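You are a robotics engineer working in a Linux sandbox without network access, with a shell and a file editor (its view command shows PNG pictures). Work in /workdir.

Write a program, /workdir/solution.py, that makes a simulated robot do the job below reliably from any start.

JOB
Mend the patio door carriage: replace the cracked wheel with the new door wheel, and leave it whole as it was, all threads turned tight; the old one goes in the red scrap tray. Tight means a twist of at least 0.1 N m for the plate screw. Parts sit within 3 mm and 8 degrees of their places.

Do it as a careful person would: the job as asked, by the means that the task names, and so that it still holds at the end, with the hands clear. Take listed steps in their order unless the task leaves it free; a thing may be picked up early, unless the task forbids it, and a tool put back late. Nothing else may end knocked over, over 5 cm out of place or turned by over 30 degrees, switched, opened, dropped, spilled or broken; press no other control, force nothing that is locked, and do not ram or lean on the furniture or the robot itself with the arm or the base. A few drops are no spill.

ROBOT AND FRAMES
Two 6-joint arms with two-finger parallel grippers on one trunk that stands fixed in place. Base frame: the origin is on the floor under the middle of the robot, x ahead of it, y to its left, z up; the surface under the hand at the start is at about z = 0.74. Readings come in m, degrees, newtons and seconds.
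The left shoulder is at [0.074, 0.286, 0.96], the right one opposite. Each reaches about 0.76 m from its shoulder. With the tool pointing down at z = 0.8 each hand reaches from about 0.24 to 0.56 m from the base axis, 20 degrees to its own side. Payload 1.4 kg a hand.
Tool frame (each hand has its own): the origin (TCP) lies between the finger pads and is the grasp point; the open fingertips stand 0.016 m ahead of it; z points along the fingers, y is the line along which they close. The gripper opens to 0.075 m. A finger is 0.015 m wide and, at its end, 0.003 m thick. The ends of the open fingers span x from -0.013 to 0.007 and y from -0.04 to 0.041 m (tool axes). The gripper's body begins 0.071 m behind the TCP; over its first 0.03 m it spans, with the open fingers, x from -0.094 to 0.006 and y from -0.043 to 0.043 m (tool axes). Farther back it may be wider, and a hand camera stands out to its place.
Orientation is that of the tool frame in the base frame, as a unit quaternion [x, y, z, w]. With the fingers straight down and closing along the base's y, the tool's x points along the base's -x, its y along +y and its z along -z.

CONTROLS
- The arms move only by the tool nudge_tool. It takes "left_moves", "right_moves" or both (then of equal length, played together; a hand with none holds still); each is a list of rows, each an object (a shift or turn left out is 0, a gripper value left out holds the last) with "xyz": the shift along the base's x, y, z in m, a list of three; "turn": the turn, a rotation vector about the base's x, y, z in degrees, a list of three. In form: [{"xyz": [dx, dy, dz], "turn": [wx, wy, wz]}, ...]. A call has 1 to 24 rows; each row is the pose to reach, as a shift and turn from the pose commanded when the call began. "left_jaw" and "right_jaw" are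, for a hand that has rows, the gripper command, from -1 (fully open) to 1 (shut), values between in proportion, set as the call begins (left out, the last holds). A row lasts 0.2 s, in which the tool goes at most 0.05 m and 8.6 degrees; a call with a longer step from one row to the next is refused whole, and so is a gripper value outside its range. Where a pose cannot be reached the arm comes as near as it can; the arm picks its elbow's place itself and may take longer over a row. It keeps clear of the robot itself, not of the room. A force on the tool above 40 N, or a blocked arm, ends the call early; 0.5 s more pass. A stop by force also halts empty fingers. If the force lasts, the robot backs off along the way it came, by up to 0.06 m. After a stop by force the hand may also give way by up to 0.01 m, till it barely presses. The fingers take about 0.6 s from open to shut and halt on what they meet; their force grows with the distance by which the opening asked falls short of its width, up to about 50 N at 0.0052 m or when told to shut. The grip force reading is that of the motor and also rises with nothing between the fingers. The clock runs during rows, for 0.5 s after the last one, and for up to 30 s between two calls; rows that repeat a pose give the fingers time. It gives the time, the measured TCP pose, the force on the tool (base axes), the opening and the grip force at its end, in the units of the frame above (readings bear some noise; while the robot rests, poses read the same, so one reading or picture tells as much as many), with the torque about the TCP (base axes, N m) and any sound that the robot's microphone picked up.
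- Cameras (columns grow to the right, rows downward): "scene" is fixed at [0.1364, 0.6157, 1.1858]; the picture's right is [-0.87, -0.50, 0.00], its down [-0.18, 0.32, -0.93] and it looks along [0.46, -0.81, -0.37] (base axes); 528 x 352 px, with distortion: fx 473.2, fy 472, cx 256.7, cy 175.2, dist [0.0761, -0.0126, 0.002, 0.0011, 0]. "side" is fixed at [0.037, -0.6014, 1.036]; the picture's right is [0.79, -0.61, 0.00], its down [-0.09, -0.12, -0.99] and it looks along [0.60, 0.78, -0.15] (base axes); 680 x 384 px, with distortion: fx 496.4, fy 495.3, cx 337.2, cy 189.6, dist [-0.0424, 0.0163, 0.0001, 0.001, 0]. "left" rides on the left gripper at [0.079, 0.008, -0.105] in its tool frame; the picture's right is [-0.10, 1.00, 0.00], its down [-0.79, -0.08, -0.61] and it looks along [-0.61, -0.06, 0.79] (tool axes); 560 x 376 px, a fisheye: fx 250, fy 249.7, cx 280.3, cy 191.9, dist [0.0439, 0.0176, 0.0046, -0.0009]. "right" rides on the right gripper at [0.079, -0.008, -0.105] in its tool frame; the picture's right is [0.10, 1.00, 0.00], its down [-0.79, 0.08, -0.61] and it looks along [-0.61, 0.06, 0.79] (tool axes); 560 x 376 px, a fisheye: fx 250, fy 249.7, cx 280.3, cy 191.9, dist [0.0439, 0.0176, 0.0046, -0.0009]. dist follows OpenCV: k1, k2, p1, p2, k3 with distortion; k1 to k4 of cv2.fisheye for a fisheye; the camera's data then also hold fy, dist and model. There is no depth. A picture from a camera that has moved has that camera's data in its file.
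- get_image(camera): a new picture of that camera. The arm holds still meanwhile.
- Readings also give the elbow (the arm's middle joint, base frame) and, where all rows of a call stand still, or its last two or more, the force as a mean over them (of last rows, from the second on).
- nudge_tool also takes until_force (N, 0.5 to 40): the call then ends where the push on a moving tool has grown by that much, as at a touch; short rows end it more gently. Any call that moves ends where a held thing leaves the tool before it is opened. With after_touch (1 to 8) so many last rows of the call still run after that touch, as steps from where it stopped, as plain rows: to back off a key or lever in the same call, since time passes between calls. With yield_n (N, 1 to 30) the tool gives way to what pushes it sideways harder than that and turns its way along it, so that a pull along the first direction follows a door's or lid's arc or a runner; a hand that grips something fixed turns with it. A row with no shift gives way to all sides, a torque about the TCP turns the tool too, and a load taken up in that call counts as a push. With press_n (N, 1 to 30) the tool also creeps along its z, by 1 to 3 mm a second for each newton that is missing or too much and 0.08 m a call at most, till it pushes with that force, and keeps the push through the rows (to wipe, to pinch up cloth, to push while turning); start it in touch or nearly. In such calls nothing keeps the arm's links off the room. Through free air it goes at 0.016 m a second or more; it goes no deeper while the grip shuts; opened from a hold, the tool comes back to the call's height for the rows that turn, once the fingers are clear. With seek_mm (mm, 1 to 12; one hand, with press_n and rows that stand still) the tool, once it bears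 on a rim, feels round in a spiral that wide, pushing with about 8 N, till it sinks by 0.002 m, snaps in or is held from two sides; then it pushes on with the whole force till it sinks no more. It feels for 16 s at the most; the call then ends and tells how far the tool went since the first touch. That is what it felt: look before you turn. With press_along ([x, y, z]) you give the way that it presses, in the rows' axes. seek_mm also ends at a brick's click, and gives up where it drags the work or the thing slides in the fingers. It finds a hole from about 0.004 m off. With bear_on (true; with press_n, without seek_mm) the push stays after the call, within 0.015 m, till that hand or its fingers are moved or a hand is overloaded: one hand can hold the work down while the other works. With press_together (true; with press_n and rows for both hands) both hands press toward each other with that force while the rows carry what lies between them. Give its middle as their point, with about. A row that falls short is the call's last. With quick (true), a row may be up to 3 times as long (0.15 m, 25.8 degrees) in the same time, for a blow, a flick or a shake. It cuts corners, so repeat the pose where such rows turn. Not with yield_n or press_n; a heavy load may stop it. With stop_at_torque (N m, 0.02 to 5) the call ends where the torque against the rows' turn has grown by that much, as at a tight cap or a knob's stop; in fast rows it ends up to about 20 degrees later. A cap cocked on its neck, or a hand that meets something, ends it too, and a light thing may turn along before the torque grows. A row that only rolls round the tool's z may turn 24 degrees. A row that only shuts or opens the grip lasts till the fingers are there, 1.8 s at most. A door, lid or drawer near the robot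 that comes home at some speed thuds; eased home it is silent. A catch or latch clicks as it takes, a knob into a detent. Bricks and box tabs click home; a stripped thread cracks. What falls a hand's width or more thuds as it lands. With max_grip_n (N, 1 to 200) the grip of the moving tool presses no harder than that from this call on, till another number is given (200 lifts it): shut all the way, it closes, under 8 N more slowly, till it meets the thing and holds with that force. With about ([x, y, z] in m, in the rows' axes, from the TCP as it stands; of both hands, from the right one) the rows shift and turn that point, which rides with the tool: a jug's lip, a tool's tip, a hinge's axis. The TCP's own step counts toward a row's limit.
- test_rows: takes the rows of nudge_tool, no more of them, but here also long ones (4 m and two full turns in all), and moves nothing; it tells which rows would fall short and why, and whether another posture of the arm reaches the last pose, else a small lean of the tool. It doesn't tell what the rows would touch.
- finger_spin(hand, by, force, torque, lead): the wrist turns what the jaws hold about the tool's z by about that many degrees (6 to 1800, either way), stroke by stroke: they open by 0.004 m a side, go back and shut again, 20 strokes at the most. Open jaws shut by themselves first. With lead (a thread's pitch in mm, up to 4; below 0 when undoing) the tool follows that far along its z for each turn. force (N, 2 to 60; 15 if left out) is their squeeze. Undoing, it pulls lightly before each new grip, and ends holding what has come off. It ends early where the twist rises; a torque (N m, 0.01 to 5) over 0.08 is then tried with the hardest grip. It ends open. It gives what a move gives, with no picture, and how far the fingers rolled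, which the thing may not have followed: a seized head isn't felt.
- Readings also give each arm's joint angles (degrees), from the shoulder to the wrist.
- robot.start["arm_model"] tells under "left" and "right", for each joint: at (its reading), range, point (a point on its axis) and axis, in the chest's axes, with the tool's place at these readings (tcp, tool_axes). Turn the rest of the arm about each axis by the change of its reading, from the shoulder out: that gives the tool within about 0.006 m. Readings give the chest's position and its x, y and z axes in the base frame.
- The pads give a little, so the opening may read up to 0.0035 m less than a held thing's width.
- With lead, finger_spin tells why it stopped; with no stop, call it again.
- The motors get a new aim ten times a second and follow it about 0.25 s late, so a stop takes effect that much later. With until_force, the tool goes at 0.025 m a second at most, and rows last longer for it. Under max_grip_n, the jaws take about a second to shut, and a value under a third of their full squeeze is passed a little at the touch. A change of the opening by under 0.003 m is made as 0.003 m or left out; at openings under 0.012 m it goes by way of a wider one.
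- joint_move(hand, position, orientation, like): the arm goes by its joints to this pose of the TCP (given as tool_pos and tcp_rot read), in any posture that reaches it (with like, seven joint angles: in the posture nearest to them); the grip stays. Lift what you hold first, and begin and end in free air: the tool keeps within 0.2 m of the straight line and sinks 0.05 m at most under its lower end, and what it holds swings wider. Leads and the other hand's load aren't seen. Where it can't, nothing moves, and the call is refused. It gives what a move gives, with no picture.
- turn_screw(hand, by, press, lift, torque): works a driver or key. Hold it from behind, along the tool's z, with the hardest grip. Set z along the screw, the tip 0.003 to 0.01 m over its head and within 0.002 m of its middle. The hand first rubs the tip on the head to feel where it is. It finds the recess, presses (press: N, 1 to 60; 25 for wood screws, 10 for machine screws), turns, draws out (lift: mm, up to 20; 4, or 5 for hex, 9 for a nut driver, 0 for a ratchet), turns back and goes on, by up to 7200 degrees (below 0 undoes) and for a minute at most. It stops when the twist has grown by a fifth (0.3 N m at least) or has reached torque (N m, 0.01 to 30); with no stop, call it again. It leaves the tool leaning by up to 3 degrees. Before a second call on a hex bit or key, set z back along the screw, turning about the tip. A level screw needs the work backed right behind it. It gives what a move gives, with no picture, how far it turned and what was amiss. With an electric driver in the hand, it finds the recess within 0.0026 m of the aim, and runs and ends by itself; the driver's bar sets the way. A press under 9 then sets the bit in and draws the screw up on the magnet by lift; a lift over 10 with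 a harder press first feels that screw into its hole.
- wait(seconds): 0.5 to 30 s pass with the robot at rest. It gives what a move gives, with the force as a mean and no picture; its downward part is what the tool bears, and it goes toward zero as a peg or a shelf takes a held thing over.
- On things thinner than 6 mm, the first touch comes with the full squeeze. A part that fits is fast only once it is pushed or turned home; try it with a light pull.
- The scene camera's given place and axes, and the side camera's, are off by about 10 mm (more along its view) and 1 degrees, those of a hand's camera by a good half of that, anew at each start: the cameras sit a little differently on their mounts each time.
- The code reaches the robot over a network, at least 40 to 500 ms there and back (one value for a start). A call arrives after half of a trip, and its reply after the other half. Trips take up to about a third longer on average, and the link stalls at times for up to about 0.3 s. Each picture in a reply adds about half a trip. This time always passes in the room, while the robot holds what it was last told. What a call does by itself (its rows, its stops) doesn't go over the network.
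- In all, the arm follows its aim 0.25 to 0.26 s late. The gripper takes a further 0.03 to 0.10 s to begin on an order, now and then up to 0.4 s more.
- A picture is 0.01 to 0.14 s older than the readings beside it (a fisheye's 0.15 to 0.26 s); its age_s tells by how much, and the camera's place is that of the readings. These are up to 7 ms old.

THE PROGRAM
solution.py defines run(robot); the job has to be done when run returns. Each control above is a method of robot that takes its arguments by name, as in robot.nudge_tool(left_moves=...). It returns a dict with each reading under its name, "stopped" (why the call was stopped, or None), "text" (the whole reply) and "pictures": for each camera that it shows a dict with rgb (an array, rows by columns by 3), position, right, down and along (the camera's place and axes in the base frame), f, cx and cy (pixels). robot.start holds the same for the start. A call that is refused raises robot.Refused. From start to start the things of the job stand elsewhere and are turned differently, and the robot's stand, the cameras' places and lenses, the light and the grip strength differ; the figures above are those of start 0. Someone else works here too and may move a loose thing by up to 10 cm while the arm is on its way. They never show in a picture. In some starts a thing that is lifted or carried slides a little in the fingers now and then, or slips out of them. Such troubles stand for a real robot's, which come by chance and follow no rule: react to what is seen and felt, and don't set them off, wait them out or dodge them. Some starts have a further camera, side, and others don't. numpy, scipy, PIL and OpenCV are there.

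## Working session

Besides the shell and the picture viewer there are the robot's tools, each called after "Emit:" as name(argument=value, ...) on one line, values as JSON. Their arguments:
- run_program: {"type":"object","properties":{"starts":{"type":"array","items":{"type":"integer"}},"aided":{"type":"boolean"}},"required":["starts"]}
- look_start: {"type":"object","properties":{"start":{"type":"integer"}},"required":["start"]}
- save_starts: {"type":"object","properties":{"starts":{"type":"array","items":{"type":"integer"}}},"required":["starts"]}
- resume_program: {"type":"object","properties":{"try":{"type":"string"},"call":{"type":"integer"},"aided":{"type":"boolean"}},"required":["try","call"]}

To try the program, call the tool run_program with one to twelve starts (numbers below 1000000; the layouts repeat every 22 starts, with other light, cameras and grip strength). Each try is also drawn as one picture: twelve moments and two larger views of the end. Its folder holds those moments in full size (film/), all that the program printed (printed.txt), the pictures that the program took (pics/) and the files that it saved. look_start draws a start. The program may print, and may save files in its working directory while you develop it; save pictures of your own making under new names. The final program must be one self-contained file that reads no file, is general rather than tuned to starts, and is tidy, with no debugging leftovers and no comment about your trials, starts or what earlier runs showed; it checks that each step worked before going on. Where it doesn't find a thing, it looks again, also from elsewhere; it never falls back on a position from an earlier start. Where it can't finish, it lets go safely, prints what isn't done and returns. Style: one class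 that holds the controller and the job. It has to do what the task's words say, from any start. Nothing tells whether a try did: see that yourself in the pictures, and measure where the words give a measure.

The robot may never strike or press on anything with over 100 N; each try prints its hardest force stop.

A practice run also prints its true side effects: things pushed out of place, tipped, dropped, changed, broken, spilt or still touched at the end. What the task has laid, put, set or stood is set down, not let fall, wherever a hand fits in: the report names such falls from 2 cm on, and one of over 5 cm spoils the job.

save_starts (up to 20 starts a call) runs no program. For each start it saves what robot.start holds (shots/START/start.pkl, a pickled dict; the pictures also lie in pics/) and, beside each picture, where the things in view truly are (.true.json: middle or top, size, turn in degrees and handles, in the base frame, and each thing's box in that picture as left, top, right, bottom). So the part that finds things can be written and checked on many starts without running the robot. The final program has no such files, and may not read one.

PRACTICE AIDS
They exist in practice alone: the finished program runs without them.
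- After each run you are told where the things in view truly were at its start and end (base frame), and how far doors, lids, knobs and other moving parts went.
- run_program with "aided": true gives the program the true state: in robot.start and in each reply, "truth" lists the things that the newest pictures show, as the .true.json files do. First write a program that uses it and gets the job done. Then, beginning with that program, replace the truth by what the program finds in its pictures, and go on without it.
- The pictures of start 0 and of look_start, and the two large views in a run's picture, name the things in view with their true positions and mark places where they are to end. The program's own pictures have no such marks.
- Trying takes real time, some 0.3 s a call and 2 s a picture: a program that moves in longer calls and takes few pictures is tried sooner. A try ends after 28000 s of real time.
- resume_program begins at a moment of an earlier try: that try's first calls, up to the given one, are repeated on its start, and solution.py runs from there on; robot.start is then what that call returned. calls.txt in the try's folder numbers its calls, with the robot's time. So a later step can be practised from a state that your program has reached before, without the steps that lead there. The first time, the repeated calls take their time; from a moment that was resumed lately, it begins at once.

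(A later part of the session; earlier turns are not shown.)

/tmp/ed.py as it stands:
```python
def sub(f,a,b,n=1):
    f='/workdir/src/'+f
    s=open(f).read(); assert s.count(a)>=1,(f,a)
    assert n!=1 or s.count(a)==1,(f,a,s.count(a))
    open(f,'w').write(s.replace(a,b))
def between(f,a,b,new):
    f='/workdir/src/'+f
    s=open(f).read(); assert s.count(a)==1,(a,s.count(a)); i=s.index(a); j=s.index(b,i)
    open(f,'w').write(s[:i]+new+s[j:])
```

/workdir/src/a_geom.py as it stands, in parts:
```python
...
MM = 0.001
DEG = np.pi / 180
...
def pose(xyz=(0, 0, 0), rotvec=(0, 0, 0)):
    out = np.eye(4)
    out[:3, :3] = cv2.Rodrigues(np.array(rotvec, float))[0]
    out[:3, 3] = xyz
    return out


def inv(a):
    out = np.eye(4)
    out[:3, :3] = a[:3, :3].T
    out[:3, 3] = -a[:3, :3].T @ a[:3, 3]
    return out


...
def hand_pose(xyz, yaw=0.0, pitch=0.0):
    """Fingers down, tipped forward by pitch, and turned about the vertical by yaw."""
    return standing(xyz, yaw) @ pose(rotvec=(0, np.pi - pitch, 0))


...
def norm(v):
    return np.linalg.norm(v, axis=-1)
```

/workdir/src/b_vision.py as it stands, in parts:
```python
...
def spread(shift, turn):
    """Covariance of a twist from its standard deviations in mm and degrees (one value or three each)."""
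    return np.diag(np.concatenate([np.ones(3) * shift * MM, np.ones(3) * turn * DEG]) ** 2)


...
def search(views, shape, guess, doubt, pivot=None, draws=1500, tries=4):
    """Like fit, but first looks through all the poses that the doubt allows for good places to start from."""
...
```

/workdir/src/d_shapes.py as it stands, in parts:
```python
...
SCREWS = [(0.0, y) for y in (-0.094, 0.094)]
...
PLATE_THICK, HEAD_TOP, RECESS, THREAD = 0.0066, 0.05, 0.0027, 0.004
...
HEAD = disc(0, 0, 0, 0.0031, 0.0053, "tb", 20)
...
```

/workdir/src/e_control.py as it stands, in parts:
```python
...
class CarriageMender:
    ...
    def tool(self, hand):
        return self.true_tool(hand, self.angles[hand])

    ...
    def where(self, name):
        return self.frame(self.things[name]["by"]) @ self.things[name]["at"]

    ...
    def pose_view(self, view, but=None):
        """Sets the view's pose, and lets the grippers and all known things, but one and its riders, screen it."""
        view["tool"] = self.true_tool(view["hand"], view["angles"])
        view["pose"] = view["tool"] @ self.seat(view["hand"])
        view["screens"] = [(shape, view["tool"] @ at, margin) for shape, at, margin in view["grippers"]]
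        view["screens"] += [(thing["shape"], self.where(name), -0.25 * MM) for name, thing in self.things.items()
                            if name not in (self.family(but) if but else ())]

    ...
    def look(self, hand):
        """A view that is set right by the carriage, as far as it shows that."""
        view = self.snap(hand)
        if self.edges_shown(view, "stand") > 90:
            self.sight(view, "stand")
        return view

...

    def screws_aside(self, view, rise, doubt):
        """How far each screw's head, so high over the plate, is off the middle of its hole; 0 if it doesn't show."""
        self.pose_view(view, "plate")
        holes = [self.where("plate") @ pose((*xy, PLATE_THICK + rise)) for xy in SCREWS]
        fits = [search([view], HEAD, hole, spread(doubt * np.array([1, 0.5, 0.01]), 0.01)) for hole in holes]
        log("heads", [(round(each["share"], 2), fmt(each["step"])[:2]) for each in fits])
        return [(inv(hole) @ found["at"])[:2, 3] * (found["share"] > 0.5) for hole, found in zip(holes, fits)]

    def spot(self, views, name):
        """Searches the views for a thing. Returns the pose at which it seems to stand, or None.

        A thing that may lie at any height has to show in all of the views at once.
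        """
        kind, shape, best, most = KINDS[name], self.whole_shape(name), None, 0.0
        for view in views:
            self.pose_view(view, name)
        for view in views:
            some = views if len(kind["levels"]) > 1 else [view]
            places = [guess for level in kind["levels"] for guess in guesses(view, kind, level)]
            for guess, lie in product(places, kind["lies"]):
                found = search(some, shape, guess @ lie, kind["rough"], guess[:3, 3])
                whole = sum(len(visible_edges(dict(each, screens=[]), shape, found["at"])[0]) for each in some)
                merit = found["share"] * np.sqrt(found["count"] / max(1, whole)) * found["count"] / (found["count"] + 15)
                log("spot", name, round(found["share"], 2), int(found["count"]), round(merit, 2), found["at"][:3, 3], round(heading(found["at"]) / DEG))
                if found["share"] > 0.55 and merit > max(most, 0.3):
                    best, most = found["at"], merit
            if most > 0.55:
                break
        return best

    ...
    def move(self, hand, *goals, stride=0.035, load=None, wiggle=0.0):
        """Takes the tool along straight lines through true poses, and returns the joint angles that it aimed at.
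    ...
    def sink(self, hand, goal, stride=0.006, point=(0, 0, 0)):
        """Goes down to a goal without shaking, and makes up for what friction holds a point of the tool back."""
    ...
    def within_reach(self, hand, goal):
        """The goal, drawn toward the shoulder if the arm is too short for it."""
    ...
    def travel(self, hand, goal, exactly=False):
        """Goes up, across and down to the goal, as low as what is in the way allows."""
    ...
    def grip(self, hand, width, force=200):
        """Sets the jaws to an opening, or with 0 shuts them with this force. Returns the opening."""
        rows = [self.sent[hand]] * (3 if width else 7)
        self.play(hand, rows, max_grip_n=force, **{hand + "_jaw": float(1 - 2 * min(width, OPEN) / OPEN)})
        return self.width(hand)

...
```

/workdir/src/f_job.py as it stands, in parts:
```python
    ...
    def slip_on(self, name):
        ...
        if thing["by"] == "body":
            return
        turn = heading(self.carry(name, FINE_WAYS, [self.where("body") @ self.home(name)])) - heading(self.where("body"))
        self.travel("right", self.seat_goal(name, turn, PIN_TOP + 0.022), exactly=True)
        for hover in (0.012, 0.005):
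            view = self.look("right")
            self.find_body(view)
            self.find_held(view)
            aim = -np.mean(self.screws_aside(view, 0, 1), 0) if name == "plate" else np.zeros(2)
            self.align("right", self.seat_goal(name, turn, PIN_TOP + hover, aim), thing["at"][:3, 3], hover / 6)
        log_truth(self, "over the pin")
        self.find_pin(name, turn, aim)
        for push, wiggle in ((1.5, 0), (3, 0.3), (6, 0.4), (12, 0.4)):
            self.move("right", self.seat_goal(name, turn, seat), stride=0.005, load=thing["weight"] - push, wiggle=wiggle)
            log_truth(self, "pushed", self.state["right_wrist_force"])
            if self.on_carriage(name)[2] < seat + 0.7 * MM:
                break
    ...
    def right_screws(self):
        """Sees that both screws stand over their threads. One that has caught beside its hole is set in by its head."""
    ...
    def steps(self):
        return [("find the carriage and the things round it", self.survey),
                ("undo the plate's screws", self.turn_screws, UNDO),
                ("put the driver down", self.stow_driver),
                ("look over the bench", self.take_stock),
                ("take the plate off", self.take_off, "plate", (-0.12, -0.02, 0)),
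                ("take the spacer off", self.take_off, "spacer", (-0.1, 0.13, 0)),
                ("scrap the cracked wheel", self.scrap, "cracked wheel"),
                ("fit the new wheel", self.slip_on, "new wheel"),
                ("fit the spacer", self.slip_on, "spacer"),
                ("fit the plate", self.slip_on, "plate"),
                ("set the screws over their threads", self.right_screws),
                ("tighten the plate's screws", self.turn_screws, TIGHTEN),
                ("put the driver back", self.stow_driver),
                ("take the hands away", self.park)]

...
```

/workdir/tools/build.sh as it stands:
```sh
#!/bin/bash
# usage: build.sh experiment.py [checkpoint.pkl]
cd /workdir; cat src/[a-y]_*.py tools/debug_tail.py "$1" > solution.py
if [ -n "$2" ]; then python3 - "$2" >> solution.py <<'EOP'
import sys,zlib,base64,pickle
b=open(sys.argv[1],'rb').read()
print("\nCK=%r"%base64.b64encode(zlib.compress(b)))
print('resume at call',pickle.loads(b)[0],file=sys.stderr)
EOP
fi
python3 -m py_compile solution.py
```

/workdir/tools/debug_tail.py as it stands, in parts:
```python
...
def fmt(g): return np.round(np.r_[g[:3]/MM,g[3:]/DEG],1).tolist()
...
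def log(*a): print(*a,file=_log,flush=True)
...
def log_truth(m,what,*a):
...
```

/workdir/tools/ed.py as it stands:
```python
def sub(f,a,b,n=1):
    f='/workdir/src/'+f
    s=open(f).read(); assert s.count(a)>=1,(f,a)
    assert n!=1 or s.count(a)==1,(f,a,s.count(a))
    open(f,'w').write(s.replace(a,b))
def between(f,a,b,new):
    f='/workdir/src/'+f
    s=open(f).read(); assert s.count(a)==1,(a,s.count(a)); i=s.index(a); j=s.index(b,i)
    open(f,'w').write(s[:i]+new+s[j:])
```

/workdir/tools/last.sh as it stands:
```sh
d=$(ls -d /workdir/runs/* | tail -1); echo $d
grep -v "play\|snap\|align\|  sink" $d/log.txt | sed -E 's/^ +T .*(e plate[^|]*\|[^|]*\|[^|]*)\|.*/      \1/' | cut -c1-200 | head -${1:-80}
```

```bash
cd /workdir && python3 - <<'EOF'
exec(open('tools/ed.py').read())
between('f_job.py','    def right_screws(self):','    # ------------------------------------------------------------ the driver','''    def right_screws(self):
        """Sees that both screws stand over their threads. One that has caught beside its hole is nudged back."""
        def goal(x, y, height):
            return self.where("plate") @ hand_pose((x, y, PLATE_THICK + height), 0, 15 * DEG) @ pose((0, 0, -0.016))

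        for _ in range(4):
            self.travel("right", self.within_reach("right", goal(0, 0, 0) @ pose((0, 0, -0.06))))
            asides = self.screws_aside(self.look("right"), THREAD, 7)
            hole, aside = max(zip(SCREWS, asides), key=lambda each: norm(each[1]))
            if norm(aside) < 2.5 * MM:
                return
            side, y = np.sign(aside[0]), hole[1] + aside[1]
            self.grip("right", 0, 8)
            self.travel("right", goal(aside[0] + side * 0.018, y, 0.018), exactly=True)
            self.sink("right", goal(aside[0] + side * 0.018, y, 0.005))
            log_truth(self, "at the screw")
            for x in (0.014, 0.012, 0.010):
                self.move("right", goal(side * x, y, 0.005), stride=0.002)
                log_truth(self, "pushed the screw", np.round((inv(self.where("plate")) @ self.tool("right") @ (0, 0, 0.016, 1))[:3] / MM, 1))
            self.move("right", goal(side * 0.016, y, 0.012), stride=0.004)
            log_truth(self, "let go")

''')
EOF
tools/build.sh exp/e32.py runs/041_start40/ck_hover.pkl
```

```text
resume at call 252
```

Emit:
resume_program(try="runs/055_start40", call=318, aided=true)

```text
start 40: the program ran to its end; ended at 873 s after 44 calls; force stops 0; side effects: none; picture: runs/065_start40/film.png
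truly, at the start (base frame, m): door wheel middle [0.374, -0.301, 0.748], turned 32.0 degrees; door wheel middle [0.484, -0.19, 0.764], turned -90.0 degrees; side plate middle [0.49, -0.15, 0.788], turned -90.0 degrees; plate screw middle [0.49, -0.056, 0.782], turned -90.0 degrees; plate screw middle [0.49, -0.244, 0.782], turned -90.0 degrees; cracked wheel middle [0.484, -0.11, 0.764], turned -90.0 degrees; red scrap tray top [0.621, -0.002, 0.744], turned -3.0 degrees; electric cross screwdriver middle [0.597, -0.351, 0.899], turned -83.0 degrees; carriage body middle [0.49, -0.15, 0.767], turned -90.0 degrees; way bar (green end pushed in: it drives in; red: o middle [0.593, -0.352, 0.848], slid to 0.005 (shut -0.005, open 0.005); electric cross screwdriver shaft middle [0.598, -0.351, 0.795], turned to -0.0 degrees (shut 0.0, open 360.0); tool block middle [0.598, -0.351, 0.775], turned -83.0 degrees; scrap tray middle [0.621, -0.002, 0.754], turned -93.0 degrees
truly, at the end (base frame, m): door wheel middle [0.483, -0.111, 0.764], turned 41.0 degrees; door wheel middle [0.483, -0.19, 0.764], turned -90.0 degrees; side plate middle [0.49, -0.15, 0.788], turned -90.0 degrees; plate screw middle [0.49, -0.056, 0.786], turned 61.0 degrees; plate screw middle [0.489, -0.245, 0.786], turned -90.0 degrees; cracked wheel middle [0.622, -0.002, 0.752], turned -73.0 degrees; red scrap tray top [0.621, -0.002, 0.744], turned -3.0 degrees; carriage body middle [0.49, -0.15, 0.767], turned -90.0 degrees; electric cross screwdriver shaft middle [0.599, -0.351, 0.795], turned to 12046.2 degrees (shut 0.0, open 360.0); tool block middle [0.599, -0.351, 0.775], turned -82.0 degrees; way bar (green end pushed in: it drives in; red: o middle [0.605, -0.351, 0.848], slid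 to -0.005 (shut -0.005, open 0.005); electric cross screwdriver middle [0.601, -0.351, 0.899], turned -83.0 degrees; scrap tray middle [0.621, -0.002, 0.754], turned -93.0 degrees; leaflet middle [0.806, -0.099, 0.873], turned -92.0 degrees
truly, parts that move: way bar (green end pushed in: it drives in; red: o slides from -5 (shut) to 5 (open) mm: 5 at the start, -5 to 5 on the way, -5 at the end; electric cross screwdriver shaft turns from 0 (shut) to 360 (open) degrees: -0 at the start, -0 to 12046.2 on the way, 12046.2 at the end
```

```bash
cd /workdir && tools/last.sh 70
```

```text
/workdir/runs/065_start40
TT start 318 [ 0.3  0.  40.7] [[0, -1, 51, 1]] [[0, 94, 46, 0], [5, -91, 47, 1]] 
TT lifted 320 [-0.1  1.3 42.3] [[0, 0, 52, 1]] [[0, 94, 46, 0], [4, -90, 48, 1]] 
TT plain 321 [-0.2  1.  39.2] [[0, 0, 50, 1]] [[0, 94, 46, 0], [4, -91, 47, 1]] 
TT released 323 [-0.   0.  38.2] [[0, 0, 48, 0]] [[0, 94, 46, 0], [4, -90, 47, 0]] 
TT up 324 [-0.   0.  38.2] [[0, 0, 48, 0]] [[0, 94, 46, 0], [3, -90, 47, 1]] 
travel right [ 0.4936 -0.1125  0.8582] lift 0 least 45 3
sight right stand 0.82 599 [-0.4, 1.7, 0.6, 0.0, 0.0, 0.2] 9.6
heads [(0.67, [4.5, 3.4]), (0.74, [-0.3, 0.5])]
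travel right [ 0.5359 -0.2015  0.8183] lift 0 least 35 3
>> at the screw  
      e plate [0, 0, 48] 0 | e screw [0, 94, 46] 0 | e screw [3, -90, 47] 1 
>> pushed the screw [ 13.2 -91.3   7.7]  
      e plate [0, 0, 48] 0 | e screw [0, 94, 46] 0 | e screw [-1, -95, 46] 25 
>> pushed the screw [  9.7 -91.4   8.2]  
      e plate [0, 0, 48] 0 | e screw [0, 94, 46] 0 | e screw [-1, -95, 46] 25 
>> pushed the screw [  9.2 -91.6   8.4]  
      e plate [0, 0, 48] 0 | e screw [0, 94, 46] 0 | e screw [-2, -95, 46] 26 
>> let go  
      e plate [0, 0, 48] 0 | e screw [0, 94, 46] 0 | e screw [-2, -95, 46] 26 
travel right [ 0.4936 -0.1125  0.8582] lift 0 least 36 3
sight right stand 0.84 643 [-0.2, -0.2, -0.4, -0.0, 0.0, -0.1] 2.3
heads [(0.58, [-3.3, -2.0]), (0.71, [-0.1, -0.4])]
travel right [ 0.4921 -0.2086  0.8183] lift 0 least 42 3
>> at the screw  
      e plate [0, 0, 48] 0 | e screw [0, 94, 46] 0 | e screw [-2, -95, 46] 26 
>> pushed the screw [-15.1 -95.6  11.5]  
      e plate [0, 0, 48] 0 | e screw [0, 94, 46] 0 | e screw [-2, -95, 46] 26 
>> pushed the screw [-12.8 -95.7  12. ]  
      e plate [0, 0, 48] 0 | e screw [0, 94, 46] 0 | e screw [-1, -95, 46] 23 
>> pushed the screw [-10.3 -95.3  11.9]  
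      e plate [0, 0, 48] 0 | e screw [0, 94, 46] 0 | e screw [-1, -95, 46] 19 
>> let go  
      e plate [0, 0, 48] 0 | e screw [0, 94, 46] 0 | e screw [-1, -95, 46] 24 
travel right [ 0.4936 -0.1125  0.8582] lift 0 least 45 3
sight right stand 0.84 637 [-0.3, -0.2, -0.2, -0.0, 0.0, 0.0] 1.7
heads [(0.54, [-3.1, -2.6]), (0.6, [-0.1, -0.5])]
travel right [ 0.4924 -0.2091  0.8183] lift 0 least 46 3
>> at the screw  
      e plate [0, 0, 48] 0 | e screw [0, 94, 46] 0 | e screw [-1, -95, 46] 24 
>> pushed the screw [-14.2 -96.6  11.7]  
      e plate [0, 0, 48] 0 | e screw [0, 94, 46] 0 | e screw [-1, -95, 46] 24 
>> pushed the screw [-13.2 -96.1  11.6]  
      e plate [0, 0, 48] 0 | e screw [0, 94, 46] 0 | e screw [-1, -95, 46] 24 
>> pushed the screw [ -9.7 -96.   13.2]  
      e plate [0, 0, 48] 0 | e screw [0, 94, 46] 0 | e screw [-1, -95, 46] 23 
>> let go  
      e plate [0, 0, 48] 0 | e screw [0, 94, 46] 0 | e screw [-1, -95, 46] 23 
travel right [ 0.4936 -0.1125  0.8582] lift 0 least 45 3
sight right stand 0.85 653 [-0.0, 0.2, 0.1, -0.0, 0.0, 0.0] 0.5
heads [(0.53, [-2.7, -1.7]), (0.53, [-0.3, -0.9])]
travel right [ 0.4927 -0.2082  0.8183] lift 0 least 45 3
>> at the screw  
      e plate [0, 0, 48] 0 | e screw [0, 94, 46] 0 | e screw [-1, -95, 46] 23 
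>> pushed the screw [-14.8 -95.4  11.9]  
      e plate [0, 0, 48] 0 | e screw [0, 94, 46] 0 | e screw [-1, -95, 46] 23 
>> pushed the screw [-12.6 -94.8  12.8]  
      e plate [0, 0, 48] 0 | e screw [0, 94, 46] 0 | e screw [-1, -95, 46] 23 
>> pushed the screw [-11.2 -95.2  12.4]  
      e plate [0, 0, 48] 0 | e screw [0, 94, 46] 0 | e screw [-1, -95, 46] 23 
>> let go  
      e plate [0, 0, 48] 0 | e screw [0, 94, 46] 0 | e screw [-1, -95, 46] 23 
>> end  
      e plate [0, 0, 48] 0 | e screw [0, 94, 46] 0 | e screw [-1, -95, 46] 23 
```

```bash
cd /workdir && python3 - <<'EOF'
exec(open('tools/ed.py').read())
between('f_job.py','    def right_screws(self):','    # ------------------------------------------------------------ the driver','')
sub('f_job.py','''                ("set the screws over their threads", self.right_screws),
''','')
sub('f_job.py','''aim = -np.mean(self.screws_aside(view, 0, 1), 0) if name == "plate" else np.zeros(2)''','''aim = -self.screws_aside(view) if name == "plate" else np.zeros(2)''')
between('e_control.py','    def screws_aside(self','    def spot(self','''    def screws_aside(self, view):
        """How far, on average, the screws that hang in the held plate are off the middles of their holes."""
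        self.pose_view(view, "plate")
        holes = [self.where("plate") @ pose((*xy, PLATE_THICK)) for xy in SCREWS]
        fits = [search([view], HEAD, hole, spread((1, 0.5, 0.01), 0.01)) for hole in holes]
        log("heads", [(round(each["share"], 2), fmt(each["step"])[:2]) for each in fits])
        return np.mean([(inv(hole) @ found["at"])[:2, 3] * (found["share"] > 0.5) for hole, found in zip(holes, fits)], 0)

''')
EOF
cat exp/full.py; tools/build.sh exp/full.py
```

```text
def run(robot):
    develop(robot,None,LAST)
LAST=16
```

Emit:
run_program(starts=[55,56,57,58,59,60,61,62,63,64,65], aided=true)

```text
start 55: the program ran to its end; ended at 924 s after 451 calls; force stops 0; side effects: none; picture: runs/066_start55/film.png
truly, at the start (base frame, m): door wheel middle [0.487, 0.081, 0.748], turned -7.0 degrees; door wheel middle [0.484, -0.14, 0.764], turned -90.0 degrees; side plate middle [0.49, -0.1, 0.788], turned -90.0 degrees; plate screw middle [0.49, -0.006, 0.782], turned -90.0 degrees; plate screw middle [0.49, -0.194, 0.782], turned -90.0 degrees; cracked wheel middle [0.484, -0.06, 0.764], turned -90.0 degrees; red scrap tray top [0.633, 0.03, 0.744], turned -42.0 degrees; carriage body middle [0.49, -0.1, 0.767], turned -90.0 degrees; electric cross screwdriver middle [0.619, -0.316, 0.899], turned -80.0 degrees; way bar (green end pushed in: it drives in; red: o middle [0.614, -0.317, 0.848], slid to 0.005 (shut -0.005, open 0.005); electric cross screwdriver shaft middle [0.619, -0.316, 0.795], turned to -0.0 degrees (shut 0.0, open 360.0); tool block middle [0.62, -0.316, 0.775], turned -80.0 degrees
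truly, at the end (base frame, m): door wheel middle [0.484, -0.061, 0.764], turned -35.0 degrees; door wheel middle [0.484, -0.14, 0.764], turned -90.0 degrees; side plate middle [0.489, -0.101, 0.788], turned -90.0 degrees; plate screw middle [0.49, -0.006, 0.782], turned 2.0 degrees; plate screw middle [0.49, -0.194, 0.782], turned 49.0 degrees; cracked wheel middle [0.629, 0.032, 0.752], turned -125.0 degrees; red scrap tray top [0.633, 0.03, 0.744], turned -42.0 degrees; electric cross screwdriver middle [0.617, -0.319, 0.899], turned -80.0 degrees; way bar (green end pushed in: it drives in; red: o middle [0.613, -0.318, 0.848], slid to 0.005 (shut -0.005, open 0.005); electric cross screwdriver shaft middle [0.619, -0.316, 0.795], turned to 6993.8 degrees (shut 0.0, open 360.0); carriage body middle [0.49, -0.1, 0.767], turned -90.0 degrees; tool block middle [0.619, -0.316, 0.775], turned -80.0 degrees
truly, parts that move: way bar (green end pushed in: it drives in; red: o slides from -5 (shut) to 5 (open) mm: 5 at the start, -5 to 5 on the way, 5 at the end; electric cross screwdriver shaft turns from 0 (shut) to 360 (open) degrees: -0 at the start, -0 to 10157 on the way, 6993.8 at the end
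Trying again: the bit missed the recess.

start 56: the program ran to its end; ended at 939 s after 401 calls; force stops 0; side effects: none; picture: runs/066_start56/film.png
truly, at the start (base frame, m): door wheel middle [0.63, -0.015, 0.748], turned -135.0 degrees; door wheel middle [0.484, -0.14, 0.764], turned -90.0 degrees; side plate middle [0.49, -0.1, 0.788], turned -90.0 degrees; plate screw middle [0.49, -0.006, 0.782], turned -90.0 degrees; plate screw middle [0.49, -0.194, 0.782], turned -90.0 degrees; cracked wheel middle [0.484, -0.06, 0.764], turned -90.0 degrees; red scrap tray top [0.527, 0.141, 0.744], turned -25.0 degrees; electric cross screwdriver middle [0.56, -0.378, 0.899], turned -105.0 degrees; carriage body middle [0.49, -0.1, 0.767], turned -90.0 degrees; way bar (green end pushed in: it drives in; red: o middle [0.556, -0.377, 0.848], slid to 0.005 (shut -0.005, open 0.005); electric cross screwdriver shaft middle [0.561, -0.379, 0.795], turned to -0.0 degrees (shut 0.0, open 360.0); scrap tray middle [0.527, 0.141, 0.754], turned -115.0 degrees; tool block middle [0.561, -0.379, 0.775], turned -105.0 degrees
truly, at the end (base frame, m): door wheel middle [0.484, -0.059, 0.764], turned -163.0 degrees; door wheel middle [0.484, -0.14, 0.764], turned -89.0 degrees; side plate middle [0.49, -0.1, 0.788], turned -91.0 degrees; plate screw middle [0.49, -0.006, 0.782], turned -90.0 degrees; plate screw middle [0.49, -0.194, 0.782], turned -94.0 degrees; cracked wheel middle [0.526, 0.142, 0.752], turned -120.0 degrees; red scrap tray top [0.527, 0.141, 0.744], turned -25.0 degrees; electric cross screwdriver middle [0.559, -0.379, 0.899], turned -105.0 degrees; way bar (green end pushed in: it drives in; red: o middle [0.555,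 -0.378, 0.848], slid to 0.005 (shut -0.005, open 0.005); electric cross screwdriver shaft middle [0.56, -0.379, 0.795], turned to 10136.2 degrees (shut 0.0, open 360.0); tool block middle [0.561, -0.379, 0.775], turned -105.0 degrees; scrap tray middle [0.527, 0.141, 0.754], turned -115.0 degrees; carriage body middle [0.49, -0.1, 0.767], turned -90.0 degrees
truly, parts that move: way bar (green end pushed in: it drives in; red: o slides from -5 (shut) to 5 (open) mm: 5 at the start, -5 to 5 on the way, 5 at the end; electric cross screwdriver shaft turns from 0 (shut) to 360 (open) degrees: -0 at the start, -0 to 13280.4 on the way, 10136.2 at the end

start 57: the program ran to its end; ended at 870 s after 419 calls; force stops 0; side effects: none; picture: runs/066_start57/film.png
truly, at the start (base frame, m): door wheel middle [0.391, 0.006, 0.748], turned 1.0 degrees; door wheel middle [0.484, -0.14, 0.764], turned -90.0 degrees; side plate middle [0.49, -0.1, 0.788], turned -90.0 degrees; plate screw middle [0.49, -0.006, 0.782], turned -90.0 degrees; plate screw middle [0.49, -0.194, 0.782], turned -90.0 degrees; cracked wheel middle [0.484, -0.06, 0.764], turned -90.0 degrees; red scrap tray top [0.608, 0.112, 0.744], turned 3.0 degrees; electric cross screwdriver middle [0.525, -0.304, 0.899], turned -58.0 degrees; way bar (green end pushed in: it drives in; red: o middle [0.521, -0.306, 0.848], slid to 0.005 (shut -0.005, open 0.005); electric cross screwdriver shaft middle [0.526, -0.303, 0.795], turned to -0.0 degrees (shut 0.0, open 360.0); tool block middle [0.526, -0.303, 0.775], turned -58.0 degrees; carriage body middle [0.49, -0.1, 0.767], turned -90.0 degrees; scrap tray middle [0.608, 0.112, 0.754], turned -87.0 degrees
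truly, at the end (base frame, m): door wheel middle [0.485, -0.06, 0.764], turned -30.0 degrees; door wheel middle [0.484, -0.14, 0.764], turned -90.0 degrees; side plate middle [0.49, -0.1, 0.788], turned -90.0 degrees; plate screw middle [0.49, -0.006, 0.782], turned 114.0 degrees; plate screw middle [0.49, -0.194, 0.782], turned -12.0 degrees; cracked wheel middle [0.607, 0.113, 0.752], turned -120.0 degrees; red scrap tray top [0.608, 0.112, 0.744], turned 3.0 degrees; electric cross screwdriver middle [0.53, -0.304, 0.899], turned -58.0 degrees; way bar (green end pushed in: it drives in; red: o middle [0.524, -0.306, 0.849], slid to 0.005 (shut -0.005, open 0.005); electric cross screwdriver shaft middle [0.526, -0.303, 0.795], turned to 6720.3 degrees (shut 0.0, open 360.0); tool block middle [0.526, -0.303, 0.775], turned -58.0 degrees; carriage body middle [0.49, -0.1, 0.767], turned -90.0 degrees
truly, parts that move: way bar (green end pushed in: it drives in; red: o slides from -5 (shut) to 5 (open) mm: 5 at the start, -5 to 5 on the way, 5 at the end; electric cross screwdriver shaft turns from 0 (shut) to 360 (open) degrees: -0 at the start, -0 to 9797 on the way, 6720.3 at the end
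Trying again: the bit missed the recess.

start 58: the program ran to its end; ended at 717 s after 370 calls; force stops 0; side effects: none; picture: runs/066_start58/film.png
truly, at the start (base frame, m): door wheel middle [0.358, -0.114, 0.748], turned 20.0 degrees; door wheel middle [0.484, -0.14, 0.764], turned -90.0 degrees; side plate middle [0.49, -0.1, 0.788], turned -90.0 degrees; plate screw middle [0.49, -0.006, 0.782], turned -90.0 degrees; plate screw middle [0.49, -0.194, 0.782], turned -90.0 degrees; cracked wheel middle [0.484, -0.06, 0.764], turned -90.0 degrees; red scrap tray top [0.622, 0.124, 0.744], turned -19.0 degrees; electric cross screwdriver middle [0.538, -0.317, 0.899], turned -94.0 degrees; way bar (green end pushed in: it drives in; red: o middle [0.533, -0.317, 0.848], slid to 0.005 (shut -0.005, open 0.005); carriage body middle [0.49, -0.1, 0.767], turned -90.0 degrees; electric cross screwdriver shaft middle [0.538, -0.317, 0.795], turned to -0.0 degrees (shut 0.0, open 360.0); tool block middle [0.539, -0.317, 0.775], turned -94.0 degrees; leaflet middle [0.755, -0.211, 0.873], turned -93.0 degrees; scrap tray middle [0.622, 0.124, 0.754], turned -109.0 degrees
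truly, at the end (base frame, m): door wheel middle [0.484, -0.06, 0.764], turned 0.0 degrees; door wheel middle [0.484, -0.14, 0.764], turned -90.0 degrees; side plate middle [0.489, -0.1, 0.788], turned -90.0 degrees; plate screw middle [0.49, -0.194, 0.782], turned 23.0 degrees; cracked wheel middle [0.618, 0.126, 0.752], turned -118.0 degrees; red scrap tray top [0.622, 0.124, 0.744], turned -19.0 degrees; electric cross screwdriver middle [0.541, -0.318, 0.899], turned -94.0 degrees; way bar (green end pushed in: it drives in; red: o middle [0.535, -0.317, 0.849], slid to 0.005 (shut -0.005, open 0.005); electric cross screwdriver shaft middle [0.538, -0.318, 0.795], turned to 5859.4 degrees (shut 0.0, open 360.0); tool block middle [0.538, -0.317, 0.775], turned -94.0 degrees; carriage body middle [0.49, -0.1, 0.767], turned -90.0 degrees
truly, parts that move: way bar (green end pushed in: it drives in; red: o slides from -5 (shut) to 5 (open) mm: 5 at the start, -5 to 5 on the way, 5 at the end; electric cross screwdriver shaft turns from 0 (shut) to 360 (open) degrees: -0 at the start, -0 to 8986.5 on the way, 5859.4 at the end

start 59: the program ran to its end; ended at 606 s after 280 calls; force stops 0; side effects: none; picture: runs/066_start59/film.png
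truly, at the start (base frame, m): door wheel middle [0.395, -0.035, 0.748], turned 60.0 degrees; door wheel middle [0.484, -0.09, 0.764], turned -90.0 degrees; side plate middle [0.49, -0.05, 0.788], turned -90.0 degrees; cracked wheel middle [0.484, -0.01, 0.764], turned -90.0 degrees; red scrap tray top [0.494, 0.175, 0.744], turned 77.0 degrees; electric cross screwdriver middle [0.433, -0.301, 0.899], turned -89.0 degrees; way bar (green end pushed in: it drives in; red: o middle [0.429, -0.301, 0.848], slid to 0.005 (shut -0.005, open 0.005); scrap tray middle [0.494, 0.175, 0.754], turned -13.0 degrees; electric cross screwdriver shaft middle [0.434, -0.301, 0.795], turned to -0.0 degrees (shut 0.0, open 360.0); tool block middle [0.434, -0.301, 0.775], turned -89.0 degrees; carriage body middle [0.49, -0.05, 0.767], turned -90.0 degrees
truly, at the end (base frame, m): door wheel middle [0.484, -0.011, 0.764], turned 31.0 degrees; spacer ring middle [0.484, -0.01, 0.775], turned -75.0 degrees; door wheel middle [0.484, -0.09, 0.764], turned -90.0 degrees; spacer ring middle [0.484, -0.09, 0.775], turned -90.0 degrees; side plate middle [0.314, -0.076, 0.749], turned -90.0 degrees; plate screw middle [0.316, 0.019, 0.748], turned 159.0 degrees; plate screw middle [0.315, -0.169, 0.748], turned 179.0 degrees; cracked wheel middle [0.492, 0.176, 0.752], turned -113.0 degrees; red scrap tray top [0.494, 0.175, 0.744], turned 77.0 degrees; electric cross screwdriver middle [0.437, -0.302, 0.899], turned -89.0 degrees; way bar (green end pushed in: it drives in; red: o middle [0.441, -0.301, 0.848], slid to -0.005 (shut -0.005, open 0.005); electric cross screwdriver shaft middle [0.435, -0.301, 0.795], turned to 10067.8 degrees (shut 0.0, open 360.0); tool block middle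 [0.434, -0.301, 0.775], turned -89.0 degrees; scrap tray middle [0.494, 0.175, 0.754], turned -13.0 degrees
truly, parts that move: way bar (green end pushed in: it drives in; red: o slides from -5 (shut) to 5 (open) mm: 5 at the start, -5 to 5 on the way, -5 at the end; electric cross screwdriver shaft turns from 0 (shut) to 360 (open) degrees: -0 at the start, -0 to 10067.8 on the way, 10067.8 at the end
Trying again: the spacer is not where it was.
Trying again: the spacer slipped out of the fingers.
Unfinished: the spacer is nowhere to be seen

start 60: the program ran to its end; ended at 943 s after 422 calls; force stops 0; side effects: none; picture: runs/066_start60/film.png
truly, at the start (base frame, m): door wheel middle [0.373, -0.005, 0.748], turned -124.0 degrees; door wheel middle [0.484, -0.04, 0.764], turned -90.0 degrees; side plate middle [0.49, 0.0, 0.788], turned -90.0 degrees; plate screw middle [0.49, 0.094, 0.782], turned -90.0 degrees; plate screw middle [0.49, -0.094, 0.782], turned -90.0 degrees; cracked wheel middle [0.484, 0.04, 0.764], turned -90.0 degrees; red scrap tray top [0.62, 0.088, 0.744], turned -3.0 degrees; electric cross screwdriver middle [0.46, -0.232, 0.899], turned -63.0 degrees; way bar (green end pushed in: it drives in; red: o middle [0.455, -0.234, 0.848], slid to 0.005 (shut -0.005, open 0.005); electric cross screwdriver shaft middle [0.46, -0.231, 0.795], turned to -0.0 degrees (shut 0.0, open 360.0); tool block middle [0.46, -0.231, 0.775], turned -63.0 degrees; carriage body middle [0.49, 0.0, 0.767], turned -90.0 degrees; scrap tray middle [0.62, 0.088, 0.754], turned -93.0 degrees
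truly, at the end (base frame, m): door wheel middle [0.484, 0.041, 0.764], turned -164.0 degrees; door wheel middle [0.484, -0.04, 0.764], turned -90.0 degrees; side plate middle [0.49, 0.0, 0.788], turned -90.0 degrees; plate screw middle [0.49, 0.094, 0.782], turned 53.0 degrees; plate screw middle [0.49, -0.094, 0.782], turned 50.0 degrees; cracked wheel middle [0.622, 0.085, 0.752], turned -117.0 degrees; red scrap tray top [0.62, 0.088, 0.744], turned -3.0 degrees; electric cross screwdriver middle [0.463, -0.232, 0.899], turned -63.0 degrees; way bar (green end pushed in: it drives in; red: o middle [0.457, -0.234, 0.849], slid to 0.005 (shut -0.005, open 0.005); electric cross screwdriver shaft middle [0.46, -0.232, 0.795], turned to 7567.5 degrees (shut 0.0, open 360.0); tool block middle [0.46, -0.232, 0.775], turned -63.0 degrees
truly, parts that move: way bar (green end pushed in: it drives in; red: o slides from -5 (shut) to 5 (open) mm: 5 at the start, -5 to 5 on the way, 5 at the end; electric cross screwdriver shaft turns from 0 (shut) to 360 (open) degrees: -0 at the start, -0 to 10697.6 on the way, 7567.5 at the end
Trying again: the bit missed the recess.

start 61: the program ran to its end; ended at 1029 s after 426 calls; force stops 0; side effects: none; picture: runs/066_start61/film.png
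truly, at the start (base frame, m): door wheel middle [0.457, -0.181, 0.748], turned -127.0 degrees; door wheel middle [0.534, -0.24, 0.764], turned -90.0 degrees; side plate middle [0.54, -0.2, 0.788], turned -90.0 degrees; plate screw middle [0.54, -0.106, 0.782], turned -90.0 degrees; plate screw middle [0.54, -0.294, 0.782], turned -90.0 degrees; cracked wheel middle [0.534, -0.16, 0.764], turned -90.0 degrees; red scrap tray top [0.493, 0.01, 0.744], turned 129.0 degrees; scrap tray middle [0.493, 0.01, 0.754], turned 39.0 degrees; carriage body middle [0.54, -0.2, 0.767], turned -90.0 degrees; electric cross screwdriver middle [0.648, -0.413, 0.899], turned -72.0 degrees; way bar (green end pushed in: it drives in; red: o middle [0.644, -0.415, 0.848], slid to 0.005 (shut -0.005, open 0.005); electric cross screwdriver shaft middle [0.649, -0.413, 0.795], turned to -0.0 degrees (shut 0.0, open 360.0)
truly, at the end (base frame, m): door wheel middle [0.534, -0.161, 0.764], turned -136.0 degrees; door wheel middle [0.534, -0.24, 0.764], turned -90.0 degrees; side plate middle [0.539, -0.201, 0.788], turned -90.0 degrees; plate screw middle [0.54, -0.106, 0.782], turned 88.0 degrees; plate screw middle [0.54, -0.294, 0.782], turned -56.0 degrees; cracked wheel middle [0.494, 0.01, 0.752], turned -64.0 degrees; red scrap tray top [0.493, 0.01, 0.744], turned 129.0 degrees; electric cross screwdriver middle [0.648, -0.415, 0.899], turned -72.0 degrees; way bar (green end pushed in: it drives in; red: o middle [0.644, -0.416, 0.848], slid to 0.005 (shut -0.005, open 0.005); carriage body middle [0.54, -0.2, 0.767], turned -90.0 degrees; electric cross screwdriver shaft middle [0.649, -0.414, 0.795], turned to 9203.3 degrees (shut 0.0, open 360.0); tool block middle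 [0.649, -0.413, 0.775], turned -72.0 degrees
truly, parts that move: way bar (green end pushed in: it drives in; red: o slides from -5 (shut) to 5 (open) mm: 5 at the start, -5 to 5 on the way, 5 at the end; electric cross screwdriver shaft turns from 0 (shut) to 360 (open) degrees: -0 at the start, -0 to 12346.1 on the way, 9203.3 at the end
Trying again: the bit missed the recess.

start 62: the program ran to its end; ended at 839 s after 419 calls; force stops 0; side effects: none; picture: runs/066_start62/film.png
truly, at the start (base frame, m): door wheel middle [0.374, -0.301, 0.748], turned 32.0 degrees; door wheel middle [0.484, -0.19, 0.764], turned -90.0 degrees; side plate middle [0.49, -0.15, 0.788], turned -90.0 degrees; plate screw middle [0.49, -0.056, 0.782], turned -90.0 degrees; plate screw middle [0.49, -0.244, 0.782], turned -90.0 degrees; cracked wheel middle [0.484, -0.11, 0.764], turned -90.0 degrees; red scrap tray top [0.621, -0.002, 0.744], turned -3.0 degrees; carriage body middle [0.49, -0.15, 0.767], turned -90.0 degrees; electric cross screwdriver middle [0.597, -0.351, 0.899], turned -83.0 degrees; way bar (green end pushed in: it drives in; red: o middle [0.593, -0.352, 0.848], slid to 0.005 (shut -0.005, open 0.005); electric cross screwdriver shaft middle [0.598, -0.351, 0.795], turned to -0.0 degrees (shut 0.0, open 360.0); tool block middle [0.598, -0.351, 0.775], turned -83.0 degrees; scrap tray middle [0.621, -0.002, 0.754], turned -93.0 degrees
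truly, at the end (base frame, m): door wheel middle [0.484, -0.11, 0.764], turned 40.0 degrees; door wheel middle [0.484, -0.19, 0.764], turned -92.0 degrees; side plate middle [0.489, -0.15, 0.788], turned -90.0 degrees; plate screw middle [0.49, -0.056, 0.782], turned -14.0 degrees; plate screw middle [0.49, -0.244, 0.782], turned 30.0 degrees; cracked wheel middle [0.626, -0.001, 0.752], turned -73.0 degrees; red scrap tray top [0.621, -0.002, 0.744], turned -3.0 degrees; electric cross screwdriver middle [0.601, -0.351, 0.899], turned -83.0 degrees; way bar (green end pushed in: it drives in; red: o middle [0.595, -0.351, 0.849], slid to 0.005 (shut -0.005, open 0.005); electric cross screwdriver shaft middle [0.599, -0.351, 0.795], turned to 6705.1 degrees (shut 0.0, open 360.0); carriage body middle [0.49, -0.15, 0.767], turned -90.0 degrees; tool block middle [0.599, -0.351, 0.775], turned -82.0 degrees
truly, parts that move: way bar (green end pushed in: it drives in; red: o slides from -5 (shut) to 5 (open) mm: 5 at the start, -5 to 5 on the way, 5 at the end; electric cross screwdriver shaft turns from 0 (shut) to 360 (open) degrees: -0 at the start, -0 to 9864.5 on the way, 6705.1 at the end
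Trying again: the bit missed the recess.

start 63: the program ran to its end; ended at 811 s after 388 calls; force stops 0; side effects: none; picture: runs/066_start63/film.png
truly, at the start (base frame, m): door wheel middle [0.306, -0.152, 0.748], turned -177.0 degrees; door wheel middle [0.434, -0.24, 0.764], turned -90.0 degrees; side plate middle [0.44, -0.2, 0.788], turned -90.0 degrees; plate screw middle [0.44, -0.106, 0.782], turned -90.0 degrees; plate screw middle [0.44, -0.294, 0.782], turned -90.0 degrees; cracked wheel middle [0.434, -0.16, 0.764], turned -90.0 degrees; red scrap tray top [0.563, -0.115, 0.744], turned 174.0 degrees; electric cross screwdriver middle [0.457, -0.454, 0.899], turned -109.0 degrees; way bar (green end pushed in: it drives in; red: o middle [0.453, -0.453, 0.848], slid to 0.005 (shut -0.005, open 0.005); electric cross screwdriver shaft middle [0.458, -0.454, 0.795], turned to -0.0 degrees (shut 0.0, open 360.0); tool block middle [0.458, -0.454, 0.775], turned -109.0 degrees; carriage body middle [0.44, -0.2, 0.767], turned -90.0 degrees; scrap tray middle [0.563, -0.115, 0.754], turned 84.0 degrees
truly, at the end (base frame, m): door wheel middle [0.434, -0.16, 0.764], turned 157.0 degrees; door wheel middle [0.434, -0.24, 0.764], turned -90.0 degrees; side plate middle [0.439, -0.201, 0.788], turned -90.0 degrees; plate screw middle [0.44, -0.106, 0.782], turned 41.0 degrees; plate screw middle [0.44, -0.294, 0.782], turned 151.0 degrees; cracked wheel middle [0.563, -0.116, 0.752], turned -81.0 degrees; red scrap tray top [0.563, -0.115, 0.744], turned 174.0 degrees; electric cross screwdriver middle [0.459, -0.456, 0.899], turned -109.0 degrees; way bar (green end pushed in: it drives in; red: o middle [0.454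, -0.454, 0.849], slid to 0.005 (shut -0.005, open 0.005); electric cross screwdriver shaft middle [0.458, -0.455, 0.795], turned to 7479.9 degrees (shut 0.0, open 360.0); tool block middle [0.458, -0.454, 0.775], turned -109.0 degrees; carriage body middle [0.44, -0.2, 0.767], turned -90.0 degrees
truly, parts that move: way bar (green end pushed in: it drives in; red: o slides from -5 (shut) to 5 (open) mm: 5 at the start, -5 to 5 on the way, 5 at the end; electric cross screwdriver shaft turns from 0 (shut) to 360 (open) degrees: -0 at the start, -0 to 10595.6 on the way, 7479.9 at the end

start 64: the program ran to its end; ended at 1453 s after 673 calls; force stops 0; side effects: none; picture: runs/066_start64/film.png
truly, at the start (base frame, m): door wheel middle [0.513, 0.181, 0.748], turned -84.0 degrees; door wheel middle [0.484, -0.04, 0.764], turned -90.0 degrees; side plate middle [0.49, 0.0, 0.788], turned -90.0 degrees; plate screw middle [0.49, 0.094, 0.782], turned -90.0 degrees; plate screw middle [0.49, -0.094, 0.782], turned -90.0 degrees; cracked wheel middle [0.484, 0.04, 0.764], turned -90.0 degrees; red scrap tray top [0.606, 0.066, 0.744], turned 90.0 degrees; electric cross screwdriver middle [0.558, -0.268, 0.899], turned -81.0 degrees; carriage body middle [0.49, 0.0, 0.767], turned -90.0 degrees; way bar (green end pushed in: it drives in; red: o middle [0.553, -0.268, 0.848], slid to 0.005 (shut -0.005, open 0.005); electric cross screwdriver shaft middle [0.558, -0.268, 0.795], turned to -0.0 degrees (shut 0.0, open 360.0); tool block middle [0.559, -0.268, 0.775], turned -81.0 degrees; scrap tray middle [0.606, 0.066, 0.754], turned 0.0 degrees
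truly, at the end (base frame, m): door wheel middle [0.484, 0.04, 0.764], turned -146.0 degrees; door wheel middle [0.484, -0.04, 0.764], turned -90.0 degrees; side plate middle [0.49, -0.001, 0.788], turned -90.0 degrees; plate screw middle [0.492, 0.092, 0.787], turned 14.0 degrees; plate screw middle [0.49, -0.094, 0.782], turned -115.0 degrees; cracked wheel middle [0.608, 0.064, 0.752], turned -143.0 degrees; red scrap tray top [0.606, 0.066, 0.744], turned 90.0 degrees; electric cross screwdriver middle [0.556, -0.265, 0.899], turned -82.0 degrees; way bar (green end pushed in: it drives in; red: o middle [0.552, -0.267, 0.848], slid to 0.005 (shut -0.005, open 0.005); electric cross screwdriver shaft middle [0.557, -0.268, 0.795], turned to 8671.3 degrees (shut 0.0, open 360.0); tool block middle [0.557, -0.268, 0.775], turned -81.0 degrees
truly, parts that move: way bar (green end pushed in: it drives in; red: o slides from -5 (shut) to 5 (open) mm: 5 at the start, -5 to 5 on the way, 5 at the end; electric cross screwdriver shaft turns from 0 (shut) to 360 (open) degrees: -0 at the start, -0 to 10196.3 on the way, 8671.3 at the end
Trying again: the bit missed the recess.
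Trying again: the bit missed the recess.
Trying again: the bit missed the recess.
Trying again: the bit missed the recess.
Trying again: the bit missed the recess.
Trying again: the bit missed the recess.
Trying again: the bit missed the recess.
Trying again: the bit missed the recess.
Trying again: the bit missed the recess.
Trying again: the bit missed the recess.
Trying again: the bit missed the recess.
Trying again: the bit missed the recess.
Unfinished: the bit missed the recess

start 65: the program ran to its end; ended at 789 s after 407 calls; force stops 0; side effects: none; picture: runs/066_start65/film.png
truly, at the start (base frame, m): door wheel middle [0.656, -0.072, 0.748], turned -86.0 degrees; door wheel middle [0.484, -0.14, 0.764], turned -90.0 degrees; side plate middle [0.49, -0.1, 0.788], turned -90.0 degrees; plate screw middle [0.49, -0.006, 0.782], turned -90.0 degrees; plate screw middle [0.49, -0.194, 0.782], turned -90.0 degrees; cracked wheel middle [0.484, -0.06, 0.764], turned -90.0 degrees; red scrap tray top [0.526, 0.142, 0.744], turned 19.0 degrees; carriage body middle [0.49, -0.1, 0.767], turned -90.0 degrees; electric cross screwdriver middle [0.531, -0.377, 0.899], turned -118.0 degrees; way bar (green end pushed in: it drives in; red: o middle [0.526, -0.375, 0.848], slid to 0.005 (shut -0.005, open 0.005); electric cross screwdriver shaft middle [0.531, -0.377, 0.795], turned to -0.0 degrees (shut 0.0, open 360.0); scrap tray middle [0.526, 0.142, 0.754], turned -71.0 degrees; tool block middle [0.531, -0.377, 0.775], turned -118.0 degrees
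truly, at the end (base frame, m): door wheel middle [0.484, -0.059, 0.764], turned -131.0 degrees; door wheel middle [0.484, -0.14, 0.764], turned -90.0 degrees; side plate middle [0.489, -0.1, 0.788], turned -90.0 degrees; plate screw middle [0.49, -0.006, 0.782], turned 11.0 degrees; plate screw middle [0.49, -0.194, 0.782], turned 28.0 degrees; cracked wheel middle [0.53, 0.141, 0.752], turned -120.0 degrees; red scrap tray top [0.526, 0.142, 0.744], turned 19.0 degrees; electric cross screwdriver middle [0.533, -0.379, 0.899], turned -118.0 degrees; way bar (green end pushed in: it drives in; red: o middle [0.528, -0.376, 0.849], slid to 0.005 (shut -0.005, open 0.005); electric cross screwdriver shaft middle [0.531, -0.378, 0.795], turned to 6635.2 degrees (shut 0.0, open 360.0); tool block middle [0.531, -0.377, 0.775], turned -118.0 degrees; scrap tray middle [0.526, 0.142, 0.754], turned -71.0 degrees; carriage body middle [0.49, -0.1, 0.767], turned -90.0 degrees
truly, parts that move: way bar (green end pushed in: it drives in; red: o slides from -5 (shut) to 5 (open) mm: 5 at the start, -5 to 5 on the way, 5 at the end; electric cross screwdriver shaft turns from 0 (shut) to 360 (open) degrees: -0 at the start, -0 to 9784 on the way, 6635.2 at the end
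```

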